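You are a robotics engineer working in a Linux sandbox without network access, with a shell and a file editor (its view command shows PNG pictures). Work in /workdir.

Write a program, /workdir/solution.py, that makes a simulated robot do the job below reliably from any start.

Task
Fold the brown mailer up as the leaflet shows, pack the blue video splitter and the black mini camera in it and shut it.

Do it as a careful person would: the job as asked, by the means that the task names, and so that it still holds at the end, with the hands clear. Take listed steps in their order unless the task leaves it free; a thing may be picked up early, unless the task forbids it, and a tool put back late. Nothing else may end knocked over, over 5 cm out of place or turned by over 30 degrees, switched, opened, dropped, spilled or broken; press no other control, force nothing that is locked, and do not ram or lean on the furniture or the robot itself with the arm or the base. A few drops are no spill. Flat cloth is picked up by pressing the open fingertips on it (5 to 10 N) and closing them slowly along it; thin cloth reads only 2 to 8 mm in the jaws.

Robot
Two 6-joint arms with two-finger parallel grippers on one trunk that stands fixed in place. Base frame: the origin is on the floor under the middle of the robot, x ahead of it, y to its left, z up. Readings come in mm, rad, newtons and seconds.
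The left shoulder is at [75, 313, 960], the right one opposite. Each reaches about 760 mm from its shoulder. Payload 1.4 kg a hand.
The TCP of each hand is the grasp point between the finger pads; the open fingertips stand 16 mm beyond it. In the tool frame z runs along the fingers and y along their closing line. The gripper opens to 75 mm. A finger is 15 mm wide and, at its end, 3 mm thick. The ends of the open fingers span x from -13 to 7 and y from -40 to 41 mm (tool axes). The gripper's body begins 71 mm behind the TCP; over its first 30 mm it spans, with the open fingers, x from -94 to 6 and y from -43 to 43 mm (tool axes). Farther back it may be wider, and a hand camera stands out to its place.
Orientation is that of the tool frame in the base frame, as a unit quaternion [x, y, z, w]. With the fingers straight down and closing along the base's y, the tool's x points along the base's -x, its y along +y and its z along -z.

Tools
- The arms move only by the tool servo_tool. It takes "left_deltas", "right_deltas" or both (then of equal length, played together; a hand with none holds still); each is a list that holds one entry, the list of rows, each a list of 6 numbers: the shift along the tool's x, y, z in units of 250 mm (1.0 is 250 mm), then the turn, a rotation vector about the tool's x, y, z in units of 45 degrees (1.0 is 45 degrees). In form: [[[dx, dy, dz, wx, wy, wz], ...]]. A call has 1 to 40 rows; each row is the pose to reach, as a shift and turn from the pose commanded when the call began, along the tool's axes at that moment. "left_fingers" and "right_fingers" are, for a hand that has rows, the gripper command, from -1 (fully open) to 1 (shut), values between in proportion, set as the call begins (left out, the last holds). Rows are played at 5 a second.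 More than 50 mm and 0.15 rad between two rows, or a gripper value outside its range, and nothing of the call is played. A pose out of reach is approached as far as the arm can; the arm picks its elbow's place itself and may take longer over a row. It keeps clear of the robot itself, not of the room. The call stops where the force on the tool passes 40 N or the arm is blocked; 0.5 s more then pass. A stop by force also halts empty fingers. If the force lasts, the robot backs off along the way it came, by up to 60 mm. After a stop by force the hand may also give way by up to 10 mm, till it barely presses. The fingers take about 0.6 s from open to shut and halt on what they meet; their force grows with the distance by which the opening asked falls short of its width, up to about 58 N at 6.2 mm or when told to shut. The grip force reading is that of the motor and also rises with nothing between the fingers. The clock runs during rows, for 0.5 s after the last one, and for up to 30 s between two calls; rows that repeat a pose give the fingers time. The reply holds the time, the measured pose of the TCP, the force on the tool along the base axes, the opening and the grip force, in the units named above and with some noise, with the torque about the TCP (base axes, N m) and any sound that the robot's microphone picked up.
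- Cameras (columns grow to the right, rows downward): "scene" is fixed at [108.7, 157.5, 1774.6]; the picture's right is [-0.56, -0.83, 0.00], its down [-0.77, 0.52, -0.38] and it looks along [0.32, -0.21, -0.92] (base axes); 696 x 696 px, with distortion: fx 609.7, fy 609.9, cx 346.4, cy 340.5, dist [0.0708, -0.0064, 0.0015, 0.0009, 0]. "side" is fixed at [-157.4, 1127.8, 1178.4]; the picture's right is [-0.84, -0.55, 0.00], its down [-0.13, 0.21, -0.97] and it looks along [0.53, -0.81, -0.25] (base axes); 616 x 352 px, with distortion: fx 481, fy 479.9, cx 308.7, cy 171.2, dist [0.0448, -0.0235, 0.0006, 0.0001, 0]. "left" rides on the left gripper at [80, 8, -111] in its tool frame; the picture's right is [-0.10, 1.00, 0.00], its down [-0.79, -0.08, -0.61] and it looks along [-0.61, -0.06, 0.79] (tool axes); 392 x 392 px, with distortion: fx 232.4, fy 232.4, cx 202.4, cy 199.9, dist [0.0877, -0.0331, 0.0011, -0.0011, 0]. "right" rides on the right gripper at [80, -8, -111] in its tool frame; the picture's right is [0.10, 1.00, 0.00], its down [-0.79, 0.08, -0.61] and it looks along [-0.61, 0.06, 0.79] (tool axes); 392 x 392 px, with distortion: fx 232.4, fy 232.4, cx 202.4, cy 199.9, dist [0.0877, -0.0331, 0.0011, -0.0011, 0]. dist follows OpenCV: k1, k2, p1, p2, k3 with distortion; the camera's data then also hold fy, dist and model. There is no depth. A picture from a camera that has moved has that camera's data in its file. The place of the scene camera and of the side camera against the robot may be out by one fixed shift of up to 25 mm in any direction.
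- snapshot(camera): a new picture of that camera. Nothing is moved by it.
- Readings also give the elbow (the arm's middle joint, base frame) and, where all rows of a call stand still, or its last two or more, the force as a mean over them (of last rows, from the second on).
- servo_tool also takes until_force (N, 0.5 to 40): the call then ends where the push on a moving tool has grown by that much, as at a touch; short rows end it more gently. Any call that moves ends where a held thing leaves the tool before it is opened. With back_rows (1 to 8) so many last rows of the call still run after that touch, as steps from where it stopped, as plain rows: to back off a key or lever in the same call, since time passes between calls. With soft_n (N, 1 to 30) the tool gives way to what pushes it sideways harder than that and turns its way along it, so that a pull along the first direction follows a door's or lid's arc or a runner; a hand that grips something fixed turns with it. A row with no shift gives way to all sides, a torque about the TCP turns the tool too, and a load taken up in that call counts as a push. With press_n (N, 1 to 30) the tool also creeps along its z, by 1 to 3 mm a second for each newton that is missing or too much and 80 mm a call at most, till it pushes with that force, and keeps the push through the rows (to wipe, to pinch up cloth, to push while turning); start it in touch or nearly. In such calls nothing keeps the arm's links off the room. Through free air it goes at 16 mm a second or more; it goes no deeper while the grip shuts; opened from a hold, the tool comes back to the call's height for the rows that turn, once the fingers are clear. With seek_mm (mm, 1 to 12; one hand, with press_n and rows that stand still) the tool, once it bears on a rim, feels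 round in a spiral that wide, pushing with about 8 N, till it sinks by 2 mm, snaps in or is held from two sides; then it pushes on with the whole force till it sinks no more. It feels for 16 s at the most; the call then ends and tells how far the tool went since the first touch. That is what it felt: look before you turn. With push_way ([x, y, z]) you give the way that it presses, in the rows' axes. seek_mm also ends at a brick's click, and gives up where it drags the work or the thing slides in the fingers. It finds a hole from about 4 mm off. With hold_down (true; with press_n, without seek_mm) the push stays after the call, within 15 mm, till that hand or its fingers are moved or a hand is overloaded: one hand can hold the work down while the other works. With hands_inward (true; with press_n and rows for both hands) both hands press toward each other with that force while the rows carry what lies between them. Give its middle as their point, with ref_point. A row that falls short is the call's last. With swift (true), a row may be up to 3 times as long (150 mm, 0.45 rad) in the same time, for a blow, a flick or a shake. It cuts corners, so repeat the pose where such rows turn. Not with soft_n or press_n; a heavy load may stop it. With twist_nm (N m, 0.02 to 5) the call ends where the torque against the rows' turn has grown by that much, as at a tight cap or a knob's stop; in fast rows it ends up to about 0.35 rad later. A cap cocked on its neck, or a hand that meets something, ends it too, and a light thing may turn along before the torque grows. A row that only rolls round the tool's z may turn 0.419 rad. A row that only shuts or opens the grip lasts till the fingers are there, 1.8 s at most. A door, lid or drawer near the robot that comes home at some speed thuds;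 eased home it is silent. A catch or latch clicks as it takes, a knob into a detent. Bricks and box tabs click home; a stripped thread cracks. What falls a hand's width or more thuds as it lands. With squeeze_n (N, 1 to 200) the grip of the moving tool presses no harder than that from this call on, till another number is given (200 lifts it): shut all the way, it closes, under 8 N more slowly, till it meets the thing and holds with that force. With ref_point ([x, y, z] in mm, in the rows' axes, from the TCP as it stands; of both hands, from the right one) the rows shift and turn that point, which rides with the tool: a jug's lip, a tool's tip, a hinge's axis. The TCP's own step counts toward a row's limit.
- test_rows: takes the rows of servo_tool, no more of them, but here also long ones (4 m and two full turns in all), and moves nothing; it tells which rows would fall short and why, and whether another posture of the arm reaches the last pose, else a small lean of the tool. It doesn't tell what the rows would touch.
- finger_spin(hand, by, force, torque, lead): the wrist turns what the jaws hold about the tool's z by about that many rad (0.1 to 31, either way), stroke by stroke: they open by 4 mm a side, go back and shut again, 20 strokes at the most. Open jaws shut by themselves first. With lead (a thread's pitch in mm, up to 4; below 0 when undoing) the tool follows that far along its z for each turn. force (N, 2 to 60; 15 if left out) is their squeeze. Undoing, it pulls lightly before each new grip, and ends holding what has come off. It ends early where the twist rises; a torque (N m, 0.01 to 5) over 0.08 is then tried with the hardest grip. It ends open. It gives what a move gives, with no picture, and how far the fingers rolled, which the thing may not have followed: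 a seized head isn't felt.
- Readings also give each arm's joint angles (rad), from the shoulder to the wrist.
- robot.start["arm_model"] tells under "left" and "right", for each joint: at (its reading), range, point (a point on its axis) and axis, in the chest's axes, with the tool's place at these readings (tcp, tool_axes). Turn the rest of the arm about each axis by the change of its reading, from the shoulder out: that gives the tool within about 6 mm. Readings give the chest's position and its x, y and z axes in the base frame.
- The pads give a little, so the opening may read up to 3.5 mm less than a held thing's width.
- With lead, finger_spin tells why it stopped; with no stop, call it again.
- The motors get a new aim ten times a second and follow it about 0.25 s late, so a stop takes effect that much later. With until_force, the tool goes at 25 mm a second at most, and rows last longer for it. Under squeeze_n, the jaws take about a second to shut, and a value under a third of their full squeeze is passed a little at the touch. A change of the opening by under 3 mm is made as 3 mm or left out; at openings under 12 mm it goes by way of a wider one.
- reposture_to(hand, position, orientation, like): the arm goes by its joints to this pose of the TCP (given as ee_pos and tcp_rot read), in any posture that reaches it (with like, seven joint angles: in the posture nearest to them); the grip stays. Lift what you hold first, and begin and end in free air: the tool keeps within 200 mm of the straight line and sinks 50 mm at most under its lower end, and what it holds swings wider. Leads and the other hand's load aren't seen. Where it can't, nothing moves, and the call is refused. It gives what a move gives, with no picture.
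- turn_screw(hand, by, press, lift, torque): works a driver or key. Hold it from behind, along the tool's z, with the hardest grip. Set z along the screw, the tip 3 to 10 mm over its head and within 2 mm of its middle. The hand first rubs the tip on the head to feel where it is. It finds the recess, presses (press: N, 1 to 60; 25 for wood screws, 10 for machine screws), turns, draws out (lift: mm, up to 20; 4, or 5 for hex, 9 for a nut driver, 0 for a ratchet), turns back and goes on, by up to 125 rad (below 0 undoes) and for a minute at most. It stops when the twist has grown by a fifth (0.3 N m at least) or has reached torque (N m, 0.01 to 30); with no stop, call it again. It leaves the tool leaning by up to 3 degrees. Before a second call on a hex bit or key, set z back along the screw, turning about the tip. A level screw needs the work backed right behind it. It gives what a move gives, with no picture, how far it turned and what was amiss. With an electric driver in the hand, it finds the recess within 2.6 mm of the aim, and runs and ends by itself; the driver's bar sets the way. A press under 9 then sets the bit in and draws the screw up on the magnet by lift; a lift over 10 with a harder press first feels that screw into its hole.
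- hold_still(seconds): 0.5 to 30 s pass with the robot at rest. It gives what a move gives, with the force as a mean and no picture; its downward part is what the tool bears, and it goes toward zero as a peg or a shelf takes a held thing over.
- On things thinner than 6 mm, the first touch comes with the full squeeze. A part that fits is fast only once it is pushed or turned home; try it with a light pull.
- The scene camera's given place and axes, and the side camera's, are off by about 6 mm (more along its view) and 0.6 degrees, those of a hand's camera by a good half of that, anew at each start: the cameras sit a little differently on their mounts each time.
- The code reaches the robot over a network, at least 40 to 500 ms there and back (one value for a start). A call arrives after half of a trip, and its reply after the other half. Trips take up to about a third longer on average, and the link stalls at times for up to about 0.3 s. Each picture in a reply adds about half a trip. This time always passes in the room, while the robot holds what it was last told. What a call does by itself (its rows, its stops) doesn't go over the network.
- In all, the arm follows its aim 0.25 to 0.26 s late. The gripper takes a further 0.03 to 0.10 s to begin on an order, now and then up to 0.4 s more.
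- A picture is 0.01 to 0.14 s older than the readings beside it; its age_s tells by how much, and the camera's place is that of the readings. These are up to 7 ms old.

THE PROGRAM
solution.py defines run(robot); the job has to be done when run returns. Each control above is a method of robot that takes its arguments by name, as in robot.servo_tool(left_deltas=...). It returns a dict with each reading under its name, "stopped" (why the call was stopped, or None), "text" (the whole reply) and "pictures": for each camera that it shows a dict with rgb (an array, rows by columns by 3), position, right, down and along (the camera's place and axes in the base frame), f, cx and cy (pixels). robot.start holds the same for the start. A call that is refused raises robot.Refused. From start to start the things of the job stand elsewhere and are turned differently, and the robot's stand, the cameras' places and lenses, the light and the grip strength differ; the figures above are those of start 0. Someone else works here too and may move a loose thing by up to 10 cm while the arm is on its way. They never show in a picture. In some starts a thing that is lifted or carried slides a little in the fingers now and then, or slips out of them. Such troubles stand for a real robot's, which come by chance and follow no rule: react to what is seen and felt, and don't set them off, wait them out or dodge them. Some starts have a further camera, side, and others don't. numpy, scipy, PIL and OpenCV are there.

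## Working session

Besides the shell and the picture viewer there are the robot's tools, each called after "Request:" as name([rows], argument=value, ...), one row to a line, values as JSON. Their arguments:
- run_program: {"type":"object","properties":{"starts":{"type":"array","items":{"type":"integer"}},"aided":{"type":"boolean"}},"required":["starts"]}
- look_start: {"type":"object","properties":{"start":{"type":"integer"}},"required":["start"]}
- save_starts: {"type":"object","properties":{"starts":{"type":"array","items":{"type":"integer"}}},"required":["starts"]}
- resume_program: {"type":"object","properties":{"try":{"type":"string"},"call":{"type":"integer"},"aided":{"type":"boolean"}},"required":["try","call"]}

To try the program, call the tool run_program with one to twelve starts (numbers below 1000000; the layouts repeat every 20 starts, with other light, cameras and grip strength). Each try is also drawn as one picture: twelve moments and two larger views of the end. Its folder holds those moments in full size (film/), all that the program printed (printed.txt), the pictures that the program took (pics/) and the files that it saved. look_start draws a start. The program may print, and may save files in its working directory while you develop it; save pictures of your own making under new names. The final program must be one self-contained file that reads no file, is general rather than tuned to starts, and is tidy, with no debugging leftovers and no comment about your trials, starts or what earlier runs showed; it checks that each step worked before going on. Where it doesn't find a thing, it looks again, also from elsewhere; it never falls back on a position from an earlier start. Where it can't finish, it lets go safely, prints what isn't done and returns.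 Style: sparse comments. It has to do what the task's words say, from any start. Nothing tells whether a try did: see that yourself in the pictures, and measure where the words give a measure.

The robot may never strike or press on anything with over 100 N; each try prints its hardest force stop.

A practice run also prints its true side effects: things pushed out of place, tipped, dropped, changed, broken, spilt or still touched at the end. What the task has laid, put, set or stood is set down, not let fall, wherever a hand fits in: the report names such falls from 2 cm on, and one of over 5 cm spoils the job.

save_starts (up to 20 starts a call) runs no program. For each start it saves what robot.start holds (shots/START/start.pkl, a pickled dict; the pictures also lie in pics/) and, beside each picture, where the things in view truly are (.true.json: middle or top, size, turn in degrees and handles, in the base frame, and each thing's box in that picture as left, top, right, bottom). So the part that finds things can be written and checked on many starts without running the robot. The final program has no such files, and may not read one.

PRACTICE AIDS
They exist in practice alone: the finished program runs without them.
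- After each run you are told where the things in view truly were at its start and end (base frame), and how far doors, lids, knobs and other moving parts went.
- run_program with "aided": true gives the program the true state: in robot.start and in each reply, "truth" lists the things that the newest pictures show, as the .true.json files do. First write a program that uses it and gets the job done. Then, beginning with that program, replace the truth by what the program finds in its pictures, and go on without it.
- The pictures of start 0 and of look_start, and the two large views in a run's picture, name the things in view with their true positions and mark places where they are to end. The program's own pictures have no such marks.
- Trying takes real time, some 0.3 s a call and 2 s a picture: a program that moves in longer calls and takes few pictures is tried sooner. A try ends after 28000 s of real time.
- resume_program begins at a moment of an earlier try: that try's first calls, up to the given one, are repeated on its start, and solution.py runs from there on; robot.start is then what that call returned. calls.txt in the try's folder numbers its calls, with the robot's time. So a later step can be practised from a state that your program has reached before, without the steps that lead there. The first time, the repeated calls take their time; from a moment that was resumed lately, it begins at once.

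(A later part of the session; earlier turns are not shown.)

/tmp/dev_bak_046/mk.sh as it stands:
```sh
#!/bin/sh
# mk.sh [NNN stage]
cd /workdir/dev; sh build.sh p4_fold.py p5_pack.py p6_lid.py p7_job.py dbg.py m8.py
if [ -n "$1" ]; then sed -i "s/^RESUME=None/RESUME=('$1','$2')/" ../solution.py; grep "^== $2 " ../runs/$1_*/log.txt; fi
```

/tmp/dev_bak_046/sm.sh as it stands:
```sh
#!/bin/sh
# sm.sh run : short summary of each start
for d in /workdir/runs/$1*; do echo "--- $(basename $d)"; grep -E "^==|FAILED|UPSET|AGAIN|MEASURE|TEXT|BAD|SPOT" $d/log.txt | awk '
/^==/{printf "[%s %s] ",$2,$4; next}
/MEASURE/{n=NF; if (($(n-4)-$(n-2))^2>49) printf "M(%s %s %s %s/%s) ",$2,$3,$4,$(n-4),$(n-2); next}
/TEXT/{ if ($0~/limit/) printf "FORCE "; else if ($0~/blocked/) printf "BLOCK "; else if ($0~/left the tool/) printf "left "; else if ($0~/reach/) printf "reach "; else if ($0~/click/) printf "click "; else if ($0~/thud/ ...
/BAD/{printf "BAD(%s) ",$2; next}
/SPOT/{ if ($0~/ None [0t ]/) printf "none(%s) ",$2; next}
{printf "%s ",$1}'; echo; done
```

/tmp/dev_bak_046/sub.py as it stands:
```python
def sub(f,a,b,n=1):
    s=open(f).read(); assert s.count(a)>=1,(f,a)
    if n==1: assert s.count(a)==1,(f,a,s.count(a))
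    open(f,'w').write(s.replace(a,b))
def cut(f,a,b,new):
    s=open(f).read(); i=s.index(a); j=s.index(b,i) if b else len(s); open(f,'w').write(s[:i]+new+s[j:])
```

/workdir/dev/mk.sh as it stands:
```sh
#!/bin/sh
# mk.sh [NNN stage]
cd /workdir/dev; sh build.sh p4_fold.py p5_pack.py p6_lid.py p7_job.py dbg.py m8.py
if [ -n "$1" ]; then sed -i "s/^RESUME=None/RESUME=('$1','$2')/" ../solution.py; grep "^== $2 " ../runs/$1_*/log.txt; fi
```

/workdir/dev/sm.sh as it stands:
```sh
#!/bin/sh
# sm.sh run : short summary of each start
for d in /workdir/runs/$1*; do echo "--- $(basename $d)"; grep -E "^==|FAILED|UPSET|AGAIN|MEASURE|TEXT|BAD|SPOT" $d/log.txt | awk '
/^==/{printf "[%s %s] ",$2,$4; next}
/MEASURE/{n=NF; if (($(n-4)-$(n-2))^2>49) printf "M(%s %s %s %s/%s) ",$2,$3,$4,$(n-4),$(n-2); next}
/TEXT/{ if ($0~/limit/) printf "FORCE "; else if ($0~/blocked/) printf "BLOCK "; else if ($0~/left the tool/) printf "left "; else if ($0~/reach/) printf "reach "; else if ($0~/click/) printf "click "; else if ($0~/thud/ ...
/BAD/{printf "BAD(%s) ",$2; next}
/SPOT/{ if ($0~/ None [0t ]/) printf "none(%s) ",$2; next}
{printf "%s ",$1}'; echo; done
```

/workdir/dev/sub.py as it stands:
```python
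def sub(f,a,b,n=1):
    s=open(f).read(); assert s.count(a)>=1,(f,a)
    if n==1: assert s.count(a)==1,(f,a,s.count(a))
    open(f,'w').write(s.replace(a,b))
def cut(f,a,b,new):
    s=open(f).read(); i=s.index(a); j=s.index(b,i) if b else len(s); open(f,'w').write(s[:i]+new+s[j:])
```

```bash
cd /workdir/dev; python3 - <<'E'
from sub import *
sub('sm.sh','if (($(n-4)-$(n-2))^2>49) printf "M(%s %s %s %s/%s) ",$2,$3,$4,$(n-4),$(n-2)','if (($(n-2)-$n)^2>49) printf "M(%s %s %s %s/%s) ",$2,$3,$4,$(n-2),$n')
E
cat tweak.py; sh mk.sh
```

```text
(no output)
```

Request:
run_program(starts=[347,348,349,350,351,352,353,360,361,362,375,376], aided=true)

```text
start 347: the program ran to its end; ended at 656 s after 374 calls; force stops 1, the hardest at 40 N; side effects: none; picture: runs/050_start347/film.png
truly, at the start (base frame, mm): brown mailer middle [297.0, 14.0, 741.0], turned -108.0 degrees; blue video splitter middle [528.0, -193.0, 750.0], turned 146.0 degrees; brown mailer inside top [301.0, 13.0, 743.0], turned -108.0 degrees; black mini camera middle [570.0, 252.0, 751.0], turned -87.0 degrees; folded work shorts middle [358.0, 528.0, 764.0], turned -89.0 degrees; folded work shorts middle [352.0, 519.0, 748.0], turned -91.0 degrees; top tool cabinet drawer middle [501.0, -650.0, 872.0], slid to 0.0 (shut 0.0, open 375.0); brown mailer right inner wall middle [231.0, -192.0, 741.0], turned to 0.0 degrees (shut 90.0, open 0.0); second tool cabinet drawer middle [501.0, -650.0, 779.0], slid to 0.0 (shut 0.0, open 375.0); brown mailer right wall top middle [242.0, -157.0, 741.0], turned to 0.0 degrees (shut 90.0, open 0.0); brown mailer left inner wall middle [363.0, 220.0, 741.0], turned to 0.0 degrees (shut 90.0, open 0.0); brown mailer right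 back ear middle [344.0, -139.0, 741.0], turned to 0.0 degrees (shut 90.0, open 0.0); brown mailer right outer wall middle [254.0, -122.0, 741.0], turned to -0.0 degrees (shut 90.0, open 0.0); brown mailer left wall top middle [352.0, 185.0, 741.0], turned to 0.0 degrees (shut 90.0, open 0.0); brown mailer left front ear middle [250.0, 167.0, 741.0], turned to -0.0 degrees (shut 90.0, open 0.0); brown mailer right lid wing middle [436.0, -159.0, 741.0], turned to 0.0 degrees (shut 90.0, open 0.0)
truly, at the end (base frame, mm): brown mailer middle [373.0, 63.0, 741.0], turned -91.0 degrees; blue video splitter middle [391.0, 36.0, 753.0], turned -90.0 degrees; brown mailer inside top [377.0, 63.0, 743.0], turned -91.0 degrees; black mini camera middle [389.0, 122.0, 754.0], turned 89.0 degrees; folded work shorts middle [358.0, 528.0, 764.0], turned -89.0 degrees; folded work shorts middle [352.0, 519.0, 748.0], turned -91.0 degrees; top tool cabinet drawer middle [501.0, -650.0, 872.0], slid to 0.0 (shut 0.0, open 375.0); brown mailer left wall top middle [374.0, 169.0, 810.0], turned to 88.3 degrees (shut 90.0, open 0.0); brown mailer left front ear middle [341.0, 169.0, 774.0], turned to 89.5 degrees (shut 90.0, open 0.0); second tool cabinet drawer middle [501.0, -650.0, 779.0], slid to 0.0 (shut 0.0, open 375.0); brown mailer left outer wall middle [374.0, 172.0, 776.0], turned to 89.6 degrees (shut 90.0, open 0.0); brown mailer left inner wall middle [374.0, 165.0, 776.0], turned to 91.1 degrees (shut 90.0, open 0.0); brown mailer left lid wing middle [375.0, 161.0, 782.0], turned to 89.1 degrees (shut 90.0, open 0.0); brown mailer left back ear middle [406.0, 168.0, 774.0], turned to 89.5 degrees (shut 90.0, open 0.0)
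truly, parts that move: top tool cabinet drawer slides from 0 (shut) to 375 (open) mm: 0 at the start, 0 to 0 on the way, 0 at the end; brown mailer right inner wall turns from 90 (shut) to 0 (open) degrees: 0 at the start, -0.1 to 108.7 on the way, 87.9 at the end; second tool cabinet drawer slides from 0 (shut) to 375 (open) mm: 0 at the start, 0 to 0 on the way, 0 at the end; brown mailer right wall top turns from 90 (shut) to 0 (open) degrees: 0 at the start, -0.1 to 98.1 on the way, 92.5 at the end; brown mailer left inner wall turns from 90 (shut) to 0 (open) degrees: 0 at the start, 0 to 107.6 on the way, 91.1 at the end; brown mailer right back ear turns from 90 (shut) to 0 (open) degrees: 0 at the start, 0 to 172 on the way, 89.5 at the end; brown mailer right outer wall turns from 90 (shut) to 0 (open) degrees: -0 at the start, -0.1 to 90.4 on the way, 89.6 at the end; brown mailer left wall top turns from 90 (shut) to 0 (open) degrees: 0 at the start, 0 to 98 on the way, 88.3 at the end
The mailer is packed and shut.

start 348: the program ran to its end; ended at 603 s after 352 calls; force stops 0; side effects: none; picture: runs/050_start348/film.png
truly, at the start (base frame, mm): brown mailer middle [315.0, 52.0, 741.0], turned -102.0 degrees; blue video splitter middle [575.0, -218.0, 750.0], turned 172.0 degrees; brown mailer inside top [319.0, 51.0, 743.0], turned -102.0 degrees; black mini camera middle [561.0, 218.0, 751.0], turned 52.0 degrees; folded work shorts middle [358.0, 528.0, 764.0], turned -89.0 degrees; folded work shorts middle [352.0, 519.0, 748.0], turned -91.0 degrees; top tool cabinet drawer middle [501.0, -650.0, 872.0], slid to 0.0 (shut 0.0, open 375.0); second tool cabinet drawer middle [501.0, -650.0, 779.0], slid to 0.0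 (shut 0.0, open 375.0); brown mailer left inner wall middle [361.0, 264.0, 741.0], turned to 0.0 degrees (shut 90.0, open 0.0); brown mailer right inner wall middle [269.0, -160.0, 741.0], turned to 0.0 degrees (shut 90.0, open 0.0); brown mailer left wall top middle [353.0, 228.0, 741.0], turned to 0.0 degrees (shut 90.0, open 0.0); brown mailer right wall top middle [277.0, -124.0, 741.0], turned to 0.0 degrees (shut 90.0, open 0.0); third tool cabinet drawer middle [501.0, -650.0, 685.0], slid to 0.0 (shut 0.0, open 375.0); brown mailer left front ear middle [253.0, 200.0, 741.0], turned to -0.0 degrees (shut 90.0, open 0.0); brown mailer left outer wall middle [345.0, 191.0, 741.0], turned to -0.0 degrees (shut 90.0, open 0.0); brown mailer right outer wall middle [285.0, -87.0, 741.0], turned to -0.0 degrees (shut 90.0, open 0.0)
truly, at the end (base frame, mm): brown mailer middle [363.0, 59.0, 741.0], turned -91.0 degrees; blue video splitter middle [381.0, 36.0, 753.0], turned -89.0 degrees; brown mailer inside top [367.0, 59.0, 743.0], turned -91.0 degrees; black mini camera middle [379.0, 117.0, 754.0], turned -1.0 degrees; folded work shorts middle [358.0, 528.0, 764.0], turned -89.0 degrees; folded work shorts middle [352.0, 519.0, 748.0], turned -91.0 degrees; top tool cabinet drawer middle [501.0, -650.0, 872.0], slid to 0.0 (shut 0.0, open 375.0); brown mailer left wall top middle [364.0, 164.0, 810.0], turned to 88.8 degrees (shut 90.0, open 0.0); brown mailer left front ear middle [331.0, 164.0, 774.0], turned to 89.5 degrees (shut 90.0, open 0.0); brown mailer left outer wall middle [365.0, 167.0, 776.0], turned to 89.6 degrees (shut 90.0, open 0.0); brown mailer left inner wall middle [364.0, 160.0, 776.0], turned to 90.6 degrees (shut 90.0, open 0.0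); brown mailer left lid wing middle [366.0, 156.0, 782.0], turned to 89.1 degrees (shut 90.0, open 0.0); brown mailer left back ear middle [396.0, 163.0, 774.0], turned to 89.5 degrees (shut 90.0, open 0.0); second tool cabinet drawer middle [501.0, -650.0, 779.0], slid to 0.0 (shut 0.0, open 375.0)
truly, parts that move: top tool cabinet drawer slides from 0 (shut) to 375 (open) mm: 0 at the start, 0 to 0 on the way, 0 at the end; second tool cabinet drawer slides from 0 (shut) to 375 (open) mm: 0 at the start, 0 to 0 on the way, 0 at the end; brown mailer left inner wall turns from 90 (shut) to 0 (open) degrees: 0 at the start, 0 to 103.5 on the way, 90.6 at the end; brown mailer right inner wall turns from 90 (shut) to 0 (open) degrees: 0 at the start, -0.1 to 111.1 on the way, 91.7 at the end; brown mailer left wall top turns from 90 (shut) to 0 (open) degrees: 0 at the start, 0 to 97.9 on the way, 88.8 at the end; brown mailer right wall top turns from 90 (shut) to 0 (open) degrees: 0 at the start, -0.1 to 98.1 on the way, 87.7 at the end; third tool cabinet drawer slides from 0 (shut) to 375 (open) mm: 0 at the start, 0 to 0 on the way, 0 at the end; brown mailer left front ear turns from 90 (shut) to 0 (open) degrees: -0 at the start, -77.2 to 172 on the way, 89.5 at the end
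The mailer is packed and shut.

start 349: the program ran to its end; ended at 668 s after 363 calls; force stops 0; side effects: none; picture: runs/050_start349/film.png
truly, at the start (base frame, mm): brown mailer middle [308.0, -63.0, 741.0], turned -76.0 degrees; blue video splitter middle [556.0, -280.0, 750.0], turned -16.0 degrees; brown mailer inside top [312.0, -62.0, 743.0], turned -76.0 degrees; black mini camera middle [437.0, 182.0, 751.0], turned 137.0 degrees; folded work shorts middle [358.0, 428.0, 764.0], turned -89.0 degrees; folded work shorts middle [352.0, 419.0, 748.0], turned -91.0 degrees; top tool cabinet drawer middle [501.0, -750.0, 872.0], slid to 0.0 (shut 0.0, open 375.0); second tool cabinet drawer middle [501.0, -750.0, 779.0], slid to 0.0 (shut 0.0, open 375.0); brown mailer left inner wall middle [254.0, 147.0, 741.0], turned to 0.0 degrees (shut 90.0, open 0.0); brown mailer right inner wall middle [362.0, -273.0, 741.0], turned to 0.0 degrees (shut 90.0, open 0.0); brown mailer left wall top middle [263.0, 111.0, 741.0], turned to 0.0 degrees (shut 90.0, open 0.0); third tool cabinet drawer middle [501.0, -750.0, 685.0], slid to 0.0 (shut 0.0, open 375.0); brown mailer right wall top middle [353.0, -237.0, 741.0], turned to 0.0 degrees (shut 90.0, open 0.0); brown mailer left back ear middle [364.0, 87.0, 741.0], turned to 0.0 degrees (shut 90.0, open 0.0); brown mailer right front ear middle [252.0, -213.0, 741.0], turned to -0.0 degrees (shut 90.0, open 0.0); brown mailer left outer wall middle [273.0, 75.0, 741.0], turned to -0.0 degrees (shut 90.0, open 0.0)
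truly, at the end (base frame, mm): brown mailer middle [375.0, -4.0, 741.0], turned -91.0 degrees; blue video splitter middle [392.0, -29.0, 753.0], turned 90.0 degrees; brown mailer inside top [379.0, -4.0, 743.0], turned -91.0 degrees; black mini camera middle [394.0, 53.0, 754.0], turned 87.0 degrees; folded work shorts middle [358.0, 428.0, 764.0], turned -89.0 degrees; folded work shorts middle [352.0, 419.0, 748.0], turned -91.0 degrees; top tool cabinet drawer middle [501.0, -750.0, 872.0], slid to 0.0 (shut 0.0, open 375.0); brown mailer right wall top middle [372.0, -109.0, 809.0], turned to 94.7 degrees (shut 90.0, open 0.0)
truly, parts that move: top tool cabinet drawer slides from 0 (shut) to 375 (open) mm: 0 at the start, 0 to 0 on the way, 0 at the end; second tool cabinet drawer slides from 0 (shut) to 375 (open) mm: 0 at the start, 0 to 0 on the way, 0 at the end; brown mailer left inner wall turns from 90 (shut) to 0 (open) degrees: 0 at the start, 0 to 109.5 on the way, 91.2 at the end; brown mailer right inner wall turns from 90 (shut) to 0 (open) degrees: 0 at the start, 0 to 106.2 on the way, 85.7 at the end; brown mailer left wall top turns from 90 (shut) to 0 (open) degrees: 0 at the start, 0 to 98 on the way, 88.1 at the end; third tool cabinet drawer slides from 0 (shut) to 375 (open) mm: 0 at the start, 0 to 0 on the way, 0 at the end; brown mailer right wall top turns from 90 (shut) to 0 (open) degrees: 0 at the start, 0 to 98 on the way, 94.7 at the end; brown mailer left back ear turns from 90 (shut) to 0 (open) degrees: 0 at the start, 0 to 172 on the way, 89.5 at the end
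The mailer is packed and shut.

start 350: the program ran to its end; ended at 597 s after 356 calls; force stops 0; side effects: none; picture: runs/050_start350/film.png
truly, at the start (base frame, mm): brown mailer middle [321.0, 24.0, 741.0], turned -92.0 degrees; blue video splitter middle [498.0, -166.0, 750.0], turned -2.0 degrees; brown mailer inside top [325.0, 24.0, 743.0], turned -92.0 degrees; black mini camera middle [540.0, 335.0, 751.0], turned -146.0 degrees; folded work shorts middle [358.0, 578.0, 764.0], turned -89.0 degrees; folded work shorts middle [352.0, 569.0, 748.0], turned -91.0 degrees; top tool cabinet drawer middle [501.0, -600.0, 872.0], slid to 0.0 (shut 0.0, open 375.0); second tool cabinet drawer middle [501.0, -600.0, 779.0], slid to 0.0 (shut 0.0, open 375.0); brown mailer right inner wall middle [314.0, -192.0, 741.0], turned to 0.0 degrees (shut 90.0, open 0.0); brown mailer left inner wall middle [328.0, 241.0, 741.0], turned to 0.0 degrees (shut 90.0, open 0.0); brown mailer right wall top middle [315.0, -155.0, 741.0], turned to 0.0 degrees (shut 90.0, open 0.0); brown mailer left wall top middle [327.0, 204.0, 741.0], turned to 0.0 degrees (shut 90.0, open 0.0); brown mailer right outer wall middle [316.0, -118.0, 741.0], turned to -0.0 degrees (shut 90.0, open 0.0); third tool cabinet drawer middle [501.0, -600.0, 685.0], slid to 0.0 (shut 0.0, open 375.0); brown mailer right front ear middle [225.0, -104.0, 741.0], turned to -0.0 degrees (shut 90.0, open 0.0); brown mailer left front ear middle [234.0, 159.0, 741.0], turned to -0.0 degrees (shut 90.0, open 0.0)
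truly, at the end (base frame, mm): brown mailer middle [378.0, 97.0, 741.0], turned -88.0 degrees; blue video splitter middle [397.0, 79.0, 753.0], turned 94.0 degrees; brown mailer inside top [382.0, 97.0, 743.0], turned -88.0 degrees; black mini camera middle [392.0, 158.0, 754.0], turned -178.0 degrees; folded work shorts middle [358.0, 578.0, 764.0], turned -89.0 degrees; folded work shorts middle [352.0, 569.0, 748.0], turned -91.0 degrees; top tool cabinet drawer middle [501.0, -600.0, 872.0], slid to 0.0 (shut 0.0, open 375.0); brown mailer left wall top middle [375.0, 202.0, 810.0], turned to 87.7 degrees (shut 90.0, open 0.0); brown mailer left front ear middle [342.0, 201.0, 774.0], turned to 89.5 degrees (shut 90.0, open 0.0); second tool cabinet drawer middle [501.0, -600.0, 779.0], slid to 0.0 (shut 0.0, open 375.0); brown mailer left outer wall middle [375.0, 206.0, 776.0], turned to 89.6 degrees (shut 90.0, open 0.0); brown mailer left inner wall middle [375.0, 199.0, 776.0], turned to 91.7 degrees (shut 90.0, open 0.0); brown mailer left lid wing middle [376.0, 195.0, 782.0], turned to 89.1 degrees (shut 90.0, open 0.0); brown mailer left back ear middle [407.0, 203.0, 774.0], turned to 89.5 degrees (shut 90.0, open 0.0); third tool cabinet drawer middle [501.0, -600.0, 685.0], slid to 0.0 (shut 0.0, open 375.0)
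truly, parts that move: top tool cabinet drawer slides from 0 (shut) to 375 (open) mm: 0 at the start, 0 to 0 on the way, 0 at the end; second tool cabinet drawer slides from 0 (shut) to 375 (open) mm: 0 at the start, 0 to 0 on the way, 0 at the end; brown mailer right inner wall turns from 90 (shut) to 0 (open) degrees: 0 at the start, 0 to 111.1 on the way, 90.8 at the end; brown mailer left inner wall turns from 90 (shut) to 0 (open) degrees: 0 at the start, 0 to 111.7 on the way, 91.7 at the end; brown mailer right wall top turns from 90 (shut) to 0 (open) degrees: 0 at the start, 0 to 97.9 on the way, 88.7 at the end; brown mailer left wall top turns from 90 (shut) to 0 (open) degrees: 0 at the start, 0 to 97.9 on the way, 87.7 at the end; brown mailer right outer wall turns from 90 (shut) to 0 (open) degrees: -0 at the start, -0.2 to 90.4 on the way, 89.6 at the end; third tool cabinet drawer slides from 0 (shut) to 375 (open) mm: 0 at the start, 0 to 0 on the way, 0 at the end
The mailer is packed and shut.

start 351: the program ran to its end; ended at 679 s after 391 calls; force stops 0; side effects: none; picture: runs/050_start351/film.png
truly, at the start (base frame, mm): brown mailer middle [290.0, -87.0, 741.0], turned -80.0 degrees; blue video splitter middle [498.0, -282.0, 750.0], turned -8.0 degrees; brown mailer inside top [294.0, -86.0, 743.0], turned -80.0 degrees; black mini camera middle [403.0, 159.0, 751.0], turned 109.0 degrees; folded work shorts middle [358.0, 428.0, 764.0], turned -89.0 degrees; folded work shorts middle [352.0, 419.0, 748.0], turned -91.0 degrees; top tool cabinet drawer middle [501.0, -750.0, 872.0], slid to 0.0 (shut 0.0, open 375.0); second tool cabinet drawer middle [501.0, -750.0, 779.0], slid to 0.0 (shut 0.0,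 open 375.0); brown mailer right inner wall middle [329.0, -300.0, 741.0], turned to 0.0 degrees (shut 90.0, open 0.0); brown mailer left inner wall middle [251.0, 126.0, 741.0], turned to 0.0 degrees (shut 90.0, open 0.0); brown mailer right wall top middle [323.0, -264.0, 741.0], turned to 0.0 degrees (shut 90.0, open 0.0); third tool cabinet drawer middle [501.0, -750.0, 685.0], slid to 0.0 (shut 0.0, open 375.0); brown mailer left wall top middle [257.0, 90.0, 741.0], turned to 0.0 degrees (shut 90.0, open 0.0); brown mailer right front ear middle [224.0, -233.0, 741.0], turned to -0.0 degrees (shut 90.0, open 0.0); brown mailer right outer wall middle [316.0, -227.0, 741.0], turned to -0.0 degrees (shut 90.0, open 0.0); brown mailer left back ear middle [356.0, 59.0, 741.0], turned to 0.0 degrees (shut 90.0, open 0.0)
truly, at the end (base frame, mm): brown mailer middle [403.0, -2.0, 741.0], turned -96.0 degrees; blue video splitter middle [418.0, -29.0, 753.0], turned 86.0 degrees; brown mailer inside top [407.0, -2.0, 743.0], turned -96.0 degrees; black mini camera middle [425.0, 50.0, 754.0], turned 174.0 degrees; folded work shorts middle [358.0, 428.0, 764.0], turned -89.0 degrees; folded work shorts middle [352.0, 419.0, 748.0], turned -91.0 degrees; top tool cabinet drawer middle [501.0, -750.0, 872.0], slid to 0.0 (shut 0.0, open 375.0); brown mailer left wall top middle [414.0, 103.0, 810.0], turned to 88.1 degrees (shut 90.0, open 0.0)
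truly, parts that move: top tool cabinet drawer slides from 0 (shut) to 375 (open) mm: 0 at the start, 0 to 0 on the way, 0 at the end; second tool cabinet drawer slides from 0 (shut) to 375 (open) mm: 0 at the start, 0 to 0 on the way, 0 at the end; brown mailer right inner wall turns from 90 (shut) to 0 (open) degrees: 0 at the start, 0 to 112.7 on the way, 90.9 at the end; brown mailer left inner wall turns from 90 (shut) to 0 (open) degrees: 0 at the start, 0 to 108.7 on the way, 91.1 at the end; brown mailer right wall top turns from 90 (shut) to 0 (open) degrees: 0 at the start, -0.1 to 98.2 on the way, 89.2 at the end; third tool cabinet drawer slides from 0 (shut) to 375 (open) mm: 0 at the start, 0 to 0 on the way, 0 at the end; brown mailer left wall top turns from 90 (shut) to 0 (open) degrees: 0 at the start, 0 to 96.8 on the way, 88.1 at the end; brown mailer right front ear turns from 90 (shut) to 0 (open) degrees: -0 at the start, -75.2 to 172 on the way, 89.8 at the end
The mailer is packed and shut.

start 352: the program ran to its end; ended at 569 s after 338 calls; force stops 0; side effects: none; picture: runs/050_start352/film.png
truly, at the start (base frame, mm): brown mailer middle [329.0, 77.0, 741.0], turned -100.0 degrees; blue video splitter middle [557.0, -145.0, 750.0], turned 21.0 degrees; brown mailer inside top [332.0, 76.0, 743.0], turned -100.0 degrees; black mini camera middle [498.0, 303.0, 751.0], turned 96.0 degrees; brown mailer left outer wall middle [354.0, 217.0, 741.0], turned to -0.0 degrees (shut 90.0, open 0.0); brown mailer left wall top middle [360.0, 254.0, 741.0], turned to 0.0 degrees (shut 90.0, open 0.0); brown mailer left front ear middle [262.0, 222.0, 741.0], turned to -0.0 degrees (shut 90.0, open 0.0); brown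 mailer left inner wall middle [367.0, 290.0, 741.0], turned to 0.0 degrees (shut 90.0, open 0.0); brown mailer left back ear middle [442.0, 190.0, 741.0], turned to 0.0 degrees (shut 90.0, open 0.0); top tool cabinet drawer middle [501.0, -600.0, 872.0], slid to 0.0 (shut 0.0, open 375.0); brown mailer front wall middle [237.0, 93.0, 741.0], turned to 0.0 degrees (shut 90.0, open 0.0); brown mailer back wall middle [420.0, 60.0, 741.0], turned to -0.0 degrees (shut 90.0, open 0.0); second tool cabinet drawer middle [501.0, -600.0, 779.0], slid to 0.0 (shut 0.0, open 375.0); brown mailer left lid wing middle [532.0, 164.0, 741.0], turned to 0.0 degrees (shut 90.0, open 0.0); brown mailer right inner wall middle [290.0, -136.0, 741.0], turned to 0.0 degrees (shut 90.0, open 0.0); brown mailer lid middle [510.0, 44.0, 741.0], turned to -0.0 degrees (shut 90.0, open 0.0)
truly, at the end (base frame, mm): brown mailer middle [364.0, 101.0, 741.0], turned -87.0 degrees; blue video splitter middle [383.0, 79.0, 753.0], turned 94.0 degrees; brown mailer inside top [368.0, 101.0, 743.0], turned -87.0 degrees; black mini camera middle [376.0, 160.0, 754.0], turned 2.0 degrees; folded work shorts middle [358.0, 578.0, 764.0], turned -89.0 degrees; folded work shorts middle [352.0, 569.0, 748.0], turned -91.0 degrees; top tool cabinet drawer middle [501.0, -600.0, 872.0], slid to 0.0 (shut 0.0, open 375.0); brown mailer left wall top middle [358.0, 206.0, 810.0], turned to 88.8 degrees (shut 90.0, open 0.0); brown mailer left front ear middle [325.0, 204.0, 774.0], turned to 89.5 degrees (shut 90.0, open 0.0); brown mailer left outer wall middle [358.0, 209.0, 776.0], turned to 89.6 degrees (shut 90.0, open 0.0); brown mailer left inner wall middle [358.0, 202.0, 776.0], turned to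 90.6 degrees (shut 90.0, open 0.0); brown mailer left lid wing middle [360.0, 198.0, 782.0], turned to 89.1 degrees (shut 90.0, open 0.0); second tool cabinet drawer middle [501.0, -600.0, 779.0], slid to 0.0 (shut 0.0, open 375.0); brown mailer left back ear middle [390.0, 207.0, 774.0], turned to 89.5 degrees (shut 90.0, open 0.0)
truly, parts that move: brown mailer left outer wall turns from 90 (shut) to 0 (open) degrees: -0 at the start, -0 to 90.4 on the way, 89.6 at the end; brown mailer left wall top turns from 90 (shut) to 0 (open) degrees: 0 at the start, -0.1 to 97.9 on the way, 88.8 at the end; brown mailer left front ear turns from 90 (shut) to 0 (open) degrees: -0 at the start, -78.1 to 172 on the way, 89.5 at the end; brown mailer left inner wall turns from 90 (shut) to 0 (open) degrees: 0 at the start, 0 to 109.3 on the way, 90.6 at the end; brown mailer left back ear turns from 90 (shut) to 0 (open) degrees: 0 at the start, 0 to 172 on the way, 89.5 at the end; top tool cabinet drawer slides from 0 (shut) to 375 (open) mm: 0 at the start, 0 to 0 on the way, 0 at the end; brown mailer front wall turns from 90 (shut) to 0 (open) degrees: 0 at the start, 0 to 161.2 on the way, 89.4 at the end; brown mailer back wall turns from 90 (shut) to 0 (open) degrees: -0 at the start, -0 to 91.5 on the way, 91 at the end
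The mailer is packed and shut.

start 353: the program ran to its end; ended at 663 s after 372 calls; force stops 1, the hardest at 40 N; side effects: none; picture: runs/050_start353/film.png
truly, at the start (base frame, mm): brown mailer middle [376.0, 4.0, 741.0], turned -97.0 degrees; blue video splitter middle [643.0, -294.0, 750.0], turned -82.0 degrees; brown mailer inside top [380.0, 3.0, 743.0], turned -97.0 degrees; black mini camera middle [660.0, 191.0, 751.0], turned 100.0 degrees; brown mailer left front ear middle [301.0, 146.0, 741.0], turned to -0.0 degrees (shut 90.0, open 0.0); brown mailer left outer wall middle [394.0, 145.0, 741.0], turned to -0.0 degrees (shut 90.0, open 0.0); brown mailer left wall top middle [398.0, 182.0, 741.0], turned to 0.0 degrees (shut 90.0, open 0.0); brown mailer front wall middle [284.0, 16.0, 741.0], turned to 0.0 degrees (shut 90.0, open 0.0); brown mailer left inner wall middle [403.0, 219.0, 741.0], turned to 0.0 degrees (shut 90.0, open 0.0); brown mailer left back ear middle [483.0, 123.0, 741.0], turned to 0.0 degrees (shut 90.0, open 0.0); top tool cabinet drawer middle [551.0, -750.0, 872.0], slid to 0.0 (shut 0.0, open 375.0); brown mailer back wall middle [468.0, -8.0, 741.0], turned to -0.0 degrees (shut 90.0, open 0.0); second tool cabinet drawer middle [551.0, -750.0, 779.0], slid to 0.0 (shut 0.0, open 375.0); brown mailer right front ear middle [268.0, -115.0, 741.0], turned to -0.0 degrees (shut 90.0, open 0.0); brown mailer left lid wing middle [574.0, 102.0, 741.0], turned to 0.0 degrees (shut 90.0, open 0.0); brown mailer right inner wall middle [348.0, -211.0, 741.0], turned to 0.0 degrees (shut 90.0, open 0.0)
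truly, at the end (base frame, mm): brown mailer middle [394.0, -15.0, 741.0], turned -89.0 degrees; blue video splitter middle [415.0, -42.0, 753.0], turned 91.0 degrees; brown mailer inside top [398.0, -15.0, 743.0], turned -89.0 degrees; black mini camera middle [409.0, 45.0, 754.0], turned 0.0 degrees; folded work shorts middle [408.0, 428.0, 764.0], turned -89.0 degrees; folded work shorts middle [402.0, 419.0, 748.0], turned -91.0 degrees; brown mailer right wall top middle [396.0, -120.0, 809.0], turned to 94.8 degrees (shut 90.0, open 0.0); brown mailer right front ear middle [363.0, -120.0, 774.0], turned to 89.5 degrees (shut 90.0, open 0.0); brown mailer right outer wall middle [396.0, -123.0, 776.0], turned to 89.7 degrees (shut 90.0, open 0.0)
truly, parts that move: brown mailer left front ear turns from 90 (shut) to 0 (open) degrees: -0 at the start, -76.1 to 172 on the way, 89.5 at the end; brown mailer left outer wall turns from 90 (shut) to 0 (open) degrees: -0 at the start, -0 to 90.4 on the way, 89.6 at the end; brown mailer left wall top turns from 90 (shut) to 0 (open) degrees: 0 at the start, 0 to 97.5 on the way, 88.9 at the end; brown mailer front wall turns from 90 (shut) to 0 (open) degrees: 0 at the start, 0 to 160.7 on the way, 89.3 at the end; brown mailer left inner wall turns from 90 (shut) to 0 (open) degrees: 0 at the start, 0 to 110.2 on the way, 90.2 at the end; brown mailer left back ear turns from 90 (shut) to 0 (open) degrees: 0 at the start, 0 to 172 on the way, 89.5 at the end; top tool cabinet drawer slides from 0 (shut) to 375 (open) mm: 0 at the start, 0 to 0 on the way, 0 at the end; brown mailer back wall turns from 90 (shut) to 0 (open) degrees: -0 at the start, -0 to 91.1 on the way, 91.1 at the end
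The mailer is packed and shut.

start 360: the program ran to its end; ended at 689 s after 365 calls; force stops 0; side effects: none; picture: runs/050_start360/film.png
truly, at the start (base frame, mm): brown mailer middle [388.0, 78.0, 741.0], turned -107.0 degrees; blue video splitter middle [634.0, -148.0, 750.0], turned 117.0 degrees; brown mailer inside top [392.0, 77.0, 743.0], turned -107.0 degrees; black mini camera middle [640.0, 245.0, 751.0], turned -14.0 degrees; brown mailer left front ear middle [337.0, 230.0, 741.0], turned to -0.0 degrees (shut 90.0, open 0.0); brown mailer front wall middle [299.0, 105.0, 741.0], turned to 0.0 degrees (shut 90.0, open 0.0); brown mailer left outer wall middle [428.0, 215.0, 741.0], turned to -0.0 degrees (shut 90.0, open 0.0); top tool cabinet drawer middle [551.0, -600.0, 872.0], slid to 0.0 (shut 0.0, open 375.0); brown mailer left wall top middle [439.0, 251.0, 741.0], turned to 0.0 degrees (shut 90.0, open 0.0); brown mailer left inner wall middle [450.0, 286.0, 741.0], turned to 0.0 degrees (shut 90.0, open 0.0); brown mailer right front ear middle [263.0, -21.0, 741.0], turned to -0.0 degrees (shut 90.0, open 0.0); second tool cabinet drawer middle [551.0, -600.0, 779.0], slid to 0.0 (shut 0.0, open 375.0); brown mailer left back ear middle [513.0, 178.0, 741.0], turned to 0.0 degrees (shut 90.0, open 0.0); brown mailer back wall middle [477.0, 52.0, 741.0], turned to -0.0 degrees (shut 90.0, open 0.0); brown mailer right outer wall middle [347.0, -58.0, 741.0], turned to -0.0 degrees (shut 90.0, open 0.0); brown mailer right inner wall middle [326.0, -129.0, 741.0], turned to 0.0 degrees (shut 90.0, open 0.0)
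truly, at the end (base frame, mm): brown mailer middle [376.0, 100.0, 741.0], turned -92.0 degrees; blue video splitter middle [395.0, 77.0, 753.0], turned -89.0 degrees; brown mailer inside top [380.0, 100.0, 743.0], turned -92.0 degrees; black mini camera middle [394.0, 157.0, 754.0], turned -93.0 degrees; folded work shorts middle [408.0, 578.0, 764.0], turned -89.0 degrees; folded work shorts middle [402.0, 569.0, 748.0], turned -91.0 degrees; brown mailer left wall top middle [379.0, 205.0, 810.0], turned to 87.9 degrees (shut 90.0, open 0.0); brown mailer left front ear middle [346.0, 206.0, 774.0], turned to 89.5 degrees (shut 90.0, open 0.0); brown mailer left outer wall middle [379.0, 208.0, 776.0], turned to 89.6 degrees (shut 90.0, open 0.0); brown mailer left inner wall middle [379.0, 201.0, 776.0], turned to 91.5 degrees (shut 90.0, open 0.0); brown mailer left lid wing middle [380.0, 197.0, 782.0], turned to 89.1 degrees (shut 90.0, open 0.0); brown mailer left back ear middle [411.0, 204.0, 774.0], turned to 89.5 degrees (shut 90.0, open 0.0); top tool cabinet drawer middle [551.0, -600.0, 872.0], slid to 0.0 (shut 0.0, open 375.0); brown mailer front wall middle [316.0, 101.0, 775.0], turned to 89.3 degrees (shut 90.0, open 0.0); brown mailer tuck flap middle [319.0, 101.0, 774.0], turned to 88.3 degrees (shut 90.0, open 0.0); second tool cabinet drawer middle [551.0, -600.0, 779.0], slid to 0.0 (shut 0.0, open 375.0)
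truly, parts that move: brown mailer left front ear turns from 90 (shut) to 0 (open) degrees: -0 at the start, -77.1 to 172 on the way, 89.5 at the end; brown mailer front wall turns from 90 (shut) to 0 (open) degrees: 0 at the start, 0 to 161 on the way, 89.3 at the end; brown mailer left outer wall turns from 90 (shut) to 0 (open) degrees: -0 at the start, -0 to 90.4 on the way, 89.6 at the end; top tool cabinet drawer slides from 0 (shut) to 375 (open) mm: 0 at the start, 0 to 0 on the way, 0 at the end; brown mailer left wall top turns from 90 (shut) to 0 (open) degrees: 0 at the start, -0.1 to 97.9 on the way, 87.9 at the end; brown mailer left inner wall turns from 90 (shut) to 0 (open) degrees: 0 at the start, 0 to 112.7 on the way, 91.5 at the end; brown mailer right front ear turns from 90 (shut) to 0 (open) degrees: -0 at the start, -77.1 to 172 on the way, 89.9 at the end; second tool cabinet drawer slides from 0 (shut) to 375 (open) mm: 0 at the start, 0 to 0 on the way, 0 at the end
The mailer is packed and shut.

start 361: the program ran to its end; ended at 595 s after 354 calls; force stops 0; side effects: none; picture: runs/050_start361/film.png
truly, at the start (base frame, mm): brown mailer middle [391.0, 34.0, 741.0], turned -120.0 degrees; blue video splitter middle [596.0, -238.0, 750.0], turned -26.0 degrees; brown mailer inside top [394.0, 32.0, 743.0], turned -120.0 degrees; black mini camera middle [642.0, 243.0, 751.0], turned -34.0 degrees; folded work shorts middle [408.0, 478.0, 764.0], turned -89.0 degrees; folded work shorts middle [402.0, 469.0, 748.0], turned -91.0 degrees; brown mailer right inner wall middle [283.0, -154.0, 742.0], turned to -0.0 degrees (shut 90.0, open 0.0); top tool cabinet drawer middle [551.0, -700.0, 872.0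], slid to 0.0 (shut 0.0, open 375.0); brown mailer right wall top middle [301.0, -122.0, 741.0], turned to -0.0 degrees (shut 90.0, open 0.0); brown mailer left front ear middle [376.0, 194.0, 741.0], turned to -0.0 degrees (shut 90.0, open 0.0); brown mailer right back ear middle [405.0, -125.0, 741.0], turned to 0.0 degrees (shut 90.0, open 0.0); brown mailer left inner wall middle [498.0, 222.0, 741.0], turned to -0.0 degrees (shut 90.0, open 0.0); brown mailer right lid wing middle [490.0, -164.0, 742.0], turned to 0.0 degrees (shut 90.0, open 0.0); second tool cabinet drawer middle [551.0, -700.0, 779.0], slid to 0.0 (shut 0.0, open 375.0); brown mailer right outer wall middle [320.0, -90.0, 741.0], turned to -0.0 degrees (shut 90.0, open 0.0); brown mailer left wall top middle [480.0, 190.0, 741.0], turned to -0.0 degrees (shut 90.0, open 0.0)
truly, at the end (base frame, mm): brown mailer middle [385.0, 18.0, 741.0], turned -88.0 degrees; blue video splitter middle [406.0, -3.0, 753.0], turned 94.0 degrees; brown mailer inside top [389.0, 18.0, 743.0], turned -88.0 degrees; black mini camera middle [400.0, 78.0, 754.0], turned -179.0 degrees; folded work shorts middle [408.0, 478.0, 764.0], turned -89.0 degrees; folded work shorts middle [402.0, 469.0, 748.0], turned -91.0 degrees; top tool cabinet drawer middle [551.0, -700.0, 872.0], slid to 0.0 (shut 0.0, open 375.0); brown mailer left wall top middle [381.0, 123.0, 810.0], turned to 87.3 degrees (shut 90.0, open 0.0); brown mailer left front ear middle [348.0, 121.0, 774.0], turned to 89.5 degrees (shut 90.0, open 0.0)
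truly, parts that move: brown mailer right inner wall turns from 90 (shut) to 0 (open) degrees: -0 at the start, -0 to 110.9 on the way, 90.2 at the end; top tool cabinet drawer slides from 0 (shut) to 375 (open) mm: 0 at the start, 0 to 0 on the way, 0 at the end; brown mailer right wall top turns from 90 (shut) to 0 (open) degrees: -0 at the start, -0.1 to 97.8 on the way, 89.1 at the end; brown mailer left front ear turns from 90 (shut) to 0 (open) degrees: -0 at the start, -77.1 to 172 on the way, 89.5 at the end; brown mailer right back ear turns from 90 (shut) to 0 (open) degrees: 0 at the start, 0 to 172 on the way, 89.5 at the end; brown mailer left inner wall turns from 90 (shut) to 0 (open) degrees: -0 at the start, -0 to 109.7 on the way, 92.1 at the end; brown mailer right lid wing turns from 90 (shut) to 0 (open) degrees: 0 at the start, -1.5 to 103.7 on the way, 89.1 at the end; second tool cabinet drawer slides from 0 (shut) to 375 (open) mm: 0 at the start, 0 to 0 on the way, 0 at the end
The mailer is packed and shut.

start 362: the program ran to its end; ended at 694 s after 357 calls; force stops 1, the hardest at 40 N; side effects: none; picture: runs/050_start362/film.png
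truly, at the start (base frame, mm): brown mailer middle [278.0, 110.0, 741.0], turned -84.0 degrees; blue video splitter middle [457.0, -160.0, 750.0], turned -155.0 degrees; brown mailer inside top [282.0, 111.0, 743.0], turned -84.0 degrees; black mini camera middle [500.0, 337.0, 751.0], turned -38.0 degrees; brown mailer right outer wall middle [294.0, -31.0, 741.0], turned to -0.0 degrees (shut 90.0, open 0.0); brown mailer right wall top middle [299.0, -68.0, 741.0], turned to 0.0 degrees (shut 90.0, open 0.0); folded work shorts middle [358.0, 578.0, 764.0], turned -89.0 degrees; brown mailer right front ear middle [202.0, -30.0, 741.0], turned to -0.0 degrees (shut 90.0, open 0.0); brown mailer right inner wall middle [303.0, -105.0, 741.0], turned to 0.0 degrees (shut 90.0, open 0.0); folded work shorts middle [352.0, 569.0, 748.0], turned -91.0 degrees; brown mailer right back ear middle [384.0, -10.0, 741.0], turned to 0.0 degrees (shut 90.0, open 0.0); brown mailer front wall middle [186.0, 100.0, 741.0], turned to 0.0 degrees (shut 90.0, open 0.0); brown mailer back wall middle [371.0, 121.0, 741.0], turned to -0.0 degrees (shut 90.0, open 0.0); brown mailer right lid wing middle [476.0, 10.0, 741.0], turned to 0.0 degrees (shut 90.0, open 0.0); brown mailer lid middle [462.0, 131.0, 741.0], turned to -0.0 degrees (shut 90.0, open 0.0); brown mailer left inner wall middle [254.0, 326.0, 741.0], turned to 0.0 degrees (shut 90.0, open 0.0)
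truly, at the end (base frame, mm): brown mailer middle [402.0, 112.0, 741.0], turned -84.0 degrees; blue video splitter middle [421.0, 91.0, 753.0], turned -84.0 degrees; brown mailer inside top [406.0, 112.0, 743.0], turned -84.0 degrees; black mini camera middle [510.0, 232.0, 751.0], turned -12.0 degrees; folded work shorts middle [358.0, 578.0, 764.0], turned -89.0 degrees; folded work shorts middle [352.0, 569.0, 748.0], turned -91.0 degrees; top tool cabinet drawer middle [501.0, -600.0, 872.0], slid to 0.0 (shut 0.0, open 375.0); brown mailer left lid wing middle [451.0, 240.0, 867.0], turned to -1.1 degrees (shut 90.0, open 0.0); brown mailer left wall top middle [392.0, 217.0, 810.0], turned to 89.3 degrees (shut 90.0, open 0.0); second tool cabinet drawer middle [501.0, -600.0, 779.0], slid to 0.0 (shut 0.0, open 375.0); brown mailer left front ear middle [359.0, 213.0, 775.0], turned to 89.5 degrees (shut 90.0, open 0.0); brown mailer left outer wall middle [391.0, 220.0, 776.0], turned to 89.6 degrees (shut 90.0, open 0.0); brown mailer left inner wall middle [392.0, 213.0, 776.0], turned to 90.1 degrees (shut 90.0, open 0.0); brown mailer left back ear middle [424.0, 220.0, 774.0], turned to 89.5 degrees (shut 90.0, open 0.0); third tool cabinet drawer middle [501.0, -600.0, 685.0], slid to 0.0 (shut 0.0, open 375.0)
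truly, parts that move: brown mailer right outer wall turns from 90 (shut) to 0 (open) degrees: -0 at the start, -0.1 to 90.4 on the way, 89.6 at the end; brown mailer right wall top turns from 90 (shut) to 0 (open) degrees: 0 at the start, -0.1 to 98 on the way, 89.5 at the end; brown mailer right front ear turns from 90 (shut) to 0 (open) degrees: -0 at the start, -78.2 to 172 on the way, 89.5 at the end; brown mailer right inner wall turns from 90 (shut) to 0 (open) degrees: 0 at the start, 0 to 109.8 on the way, 89.9 at the end; brown mailer right back ear turns from 90 (shut) to 0 (open) degrees: 0 at the start, 0 to 172 on the way, 89.5 at the end; brown mailer front wall turns from 90 (shut) to 0 (open) degrees: 0 at the start, 0 to 161.3 on the way, 89.2 at the end; brown mailer back wall turns from 90 (shut) to 0 (open) degrees: -0 at the start, -0.1 to 92.3 on the way, 89.5 at the end; brown mailer right lid wing turns from 90 (shut) to 0 (open) degrees: 0 at the start, -2.3 to 0.1 on the way, -1 at the end
Stopped at: find the mini camera. Not done: pack the mini camera, fold the wings, fold the flap, tuck the wings in, shut the lid

start 375: the program ran to its end; ended at 671 s after 360 calls; force stops 4, the hardest at 40 N; side effects: none; picture: runs/050_start375/film.png
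truly, at the start (base frame, mm): brown mailer middle [331.0, 102.0, 741.0], turned -71.0 degrees; blue video splitter middle [534.0, -201.0, 750.0], turned -43.0 degrees; brown mailer inside top [335.0, 104.0, 743.0], turned -71.0 degrees; black mini camera middle [622.0, 301.0, 751.0], turned -115.0 degrees; brown mailer left outer wall middle [284.0, 237.0, 741.0], turned to -0.0 degrees (shut 90.0, open 0.0); brown mailer left wall top middle [272.0, 272.0, 741.0], turned to 0.0 degrees (shut 90.0, open 0.0); brown mailer left back ear middle [375.0, 256.0, 741.0], turned to 0.0 degrees (shut 90.0, open 0.0); brown mailer left inner wall middle [260.0, 307.0, 741.0], turned to 0.0 degrees (shut 90.0, open 0.0); brown mailer left front ear middle [201.0, 196.0, 741.0], turned to -0.0 degrees (shut 90.0, open 0.0); brown mailer back wall middle [419.0, 133.0, 741.0], turned to -0.0 degrees (shut 90.0, open 0.0); brown mailer left lid wing middle [465.0, 278.0, 741.0], turned to 0.0 degrees (shut 90.0, open 0.0); brown mailer front wall middle [243.0, 72.0, 741.0], turned to 0.0 degrees (shut 90.0, open 0.0); top tool cabinet drawer middle [501.0, -650.0, 872.0], slid to 0.0 (shut 0.0, open 375.0); brown mailer lid middle [505.0, 163.0, 741.0], turned to -0.0 degrees (shut 90.0, open 0.0); second tool cabinet drawer middle [501.0, -650.0, 779.0], slid to 0.0 (shut 0.0, open 375.0); folded work shorts middle [358.0, 528.0, 764.0], turned -89.0 degrees
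truly, at the end (base frame, mm): brown mailer middle [392.0, 62.0, 741.0], turned -91.0 degrees; blue video splitter middle [410.0, 35.0, 753.0], turned 90.0 degrees; brown mailer inside top [396.0, 62.0, 743.0], turned -91.0 degrees; black mini camera middle [410.0, 117.0, 754.0], turned 179.0 degrees; folded work shorts middle [358.0, 528.0, 764.0], turned -89.0 degrees; folded work shorts middle [352.0, 519.0, 748.0], turned -91.0 degrees; top tool cabinet drawer middle [501.0, -650.0, 872.0], slid to 0.0 (shut 0.0, open 375.0); brown mailer left wall top middle [393.0, 167.0, 810.0], turned to 88.7 degrees (shut 90.0, open 0.0); brown mailer left front ear middle [360.0, 168.0, 774.0], turned to 89.5 degrees (shut 90.0, open 0.0); brown mailer left outer wall middle [393.0, 171.0, 776.0], turned to 89.6 degrees (shut 90.0, open 0.0); brown mailer left inner wall middle [393.0, 163.0, 776.0], turned to 90.7 degrees (shut 90.0, open 0.0); second tool cabinet drawer middle [501.0, -650.0, 779.0], slid to 0.0 (shut 0.0, open 375.0); brown mailer left lid wing middle [394.0, 159.0, 782.0], turned to 89.1 degrees (shut 90.0, open 0.0); brown mailer left back ear middle [425.0, 167.0, 774.0], turned to 89.5 degrees (shut 90.0, open 0.0)
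truly, parts that move: brown mailer left outer wall turns from 90 (shut) to 0 (open) degrees: -0 at the start, -0 to 90.4 on the way, 89.6 at the end; brown mailer left wall top turns from 90 (shut) to 0 (open) degrees: 0 at the start, -0.1 to 98 on the way, 88.7 at the end; brown mailer left back ear turns from 90 (shut) to 0 (open) degrees: 0 at the start, 0 to 172 on the way, 89.5 at the end; brown mailer left inner wall turns from 90 (shut) to 0 (open) degrees: 0 at the start, 0 to 107.5 on the way, 90.7 at the end; brown mailer left front ear turns from 90 (shut) to 0 (open) degrees: -0 at the start, -76.4 to 172 on the way, 89.5 at the end; brown mailer back wall turns from 90 (shut) to 0 (open) degrees: -0 at the start, -0.1 to 91.8 on the way, 91 at the end; brown mailer left lid wing turns from 90 (shut) to 0 (open) degrees: 0 at the start, -1.5 to 105.6 on the way, 89.1 at the end; brown mailer front wall turns from 90 (shut) to 0 (open) degrees: 0 at the start, 0 to 160.7 on the way, 89.3 at the end
The mailer is packed and shut.

start 376: the program ran to its end; ended at 644 s after 374 calls; force stops 1, the hardest at 40 N; side effects: none; picture: runs/050_start376/film.png
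truly, at the start (base frame, mm): brown mailer middle [378.0, 26.0, 741.0], turned -106.0 degrees; blue video splitter middle [544.0, -216.0, 750.0], turned -139.0 degrees; brown mailer inside top [382.0, 25.0, 743.0], turned -106.0 degrees; black mini camera middle [607.0, 178.0, 751.0], turned 2.0 degrees; brown mailer left front ear middle [327.0, 178.0, 741.0], turned to -0.0 degrees (shut 90.0, open 0.0); brown mailer left outer wall middle [418.0, 163.0, 741.0], turned to -0.0 degrees (shut 90.0, open 0.0); brown mailer left wall top middle [429.0, 199.0, 741.0], turned to 0.0 degrees (shut 90.0, open 0.0); brown mailer left inner wall middle [439.0, 234.0, 741.0], turned to 0.0 degrees (shut 90.0, open 0.0); brown mailer front wall middle [289.0, 52.0, 741.0], turned to 0.0 degrees (shut 90.0, open 0.0); brown mailer left back ear middle [503.0, 127.0, 741.0], turned to 0.0 degrees (shut 90.0, open 0.0); brown mailer back wall middle [468.0, 0.0, 741.0], turned to -0.0 degrees (shut 90.0, open 0.0); brown mailer left lid wing middle [590.0, 92.0, 741.0], turned to 0.0 degrees (shut 90.0, open 0.0); brown mailer right front ear middle [254.0, -74.0, 741.0], turned to -0.0 degrees (shut 90.0, open 0.0); brown mailer lid middle [556.0, -25.0, 741.0], turned to -0.0 degrees (shut 90.0, open 0.0); brown mailer right outer wall middle [339.0, -110.0, 741.0], turned to -0.0 degrees (shut 90.0, open 0.0); brown mailer right inner wall middle [318.0, -182.0, 741.0], turned to 0.0 degrees (shut 90.0, open 0.0)
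truly, at the end (base frame, mm): brown mailer middle [380.0, 58.0, 741.0], turned -88.0 degrees; blue video splitter middle [397.0, 35.0, 753.0], turned -87.0 degrees; brown mailer inside top [384.0, 58.0, 743.0], turned -88.0 degrees; black mini camera middle [395.0, 116.0, 754.0], turned -89.0 degrees; folded work shorts middle [458.0, 528.0, 764.0], turned -89.0 degrees; folded work shorts middle [452.0, 519.0, 748.0], turned -91.0 degrees; brown mailer left wall top middle [376.0, 163.0, 810.0], turned to 88.0 degrees (shut 90.0, open 0.0); brown mailer left front ear middle [344.0, 162.0, 774.0], turned to 89.5 degrees (shut 90.0, open 0.0); brown mailer left outer wall middle [376.0, 166.0, 776.0], turned to 89.6 degrees (shut 90.0, open 0.0); brown mailer left inner wall middle [377.0, 159.0, 776.0], turned to 91.4 degrees (shut 90.0, open 0.0); brown mailer left lid wing middle [378.0, 155.0, 782.0], turned to 89.1 degrees (shut 90.0, open 0.0); brown mailer left back ear middle [408.0, 164.0, 774.0], turned to 89.5 degrees (shut 90.0, open 0.0)
truly, parts that move: brown mailer left front ear turns from 90 (shut) to 0 (open) degrees: -0 at the start, -75.8 to 172 on the way, 89.5 at the end; brown mailer left outer wall turns from 90 (shut) to 0 (open) degrees: -0 at the start, -0 to 90.4 on the way, 89.6 at the end; brown mailer left wall top turns from 90 (shut) to 0 (open) degrees: 0 at the start, 0 to 97.9 on the way, 88 at the end; brown mailer left inner wall turns from 90 (shut) to 0 (open) degrees: 0 at the start, 0 to 109.3 on the way, 91.4 at the end; brown mailer front wall turns from 90 (shut) to 0 (open) degrees: 0 at the start, 0 to 160.5 on the way, 89.3 at the end; brown mailer left back ear turns from 90 (shut) to 0 (open) degrees: 0 at the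 start, 0 to 172 on the way, 89.5 at the end; brown mailer back wall turns from 90 (shut) to 0 (open) degrees: -0 at the start, -0 to 91.1 on the way, 91 at the end; brown mailer left lid wing turns from 90 (shut) to 0 (open) degrees: 0 at the start, -2.2 to 103.1 on the way, 89.1 at the end
The mailer is packed and shut.
```

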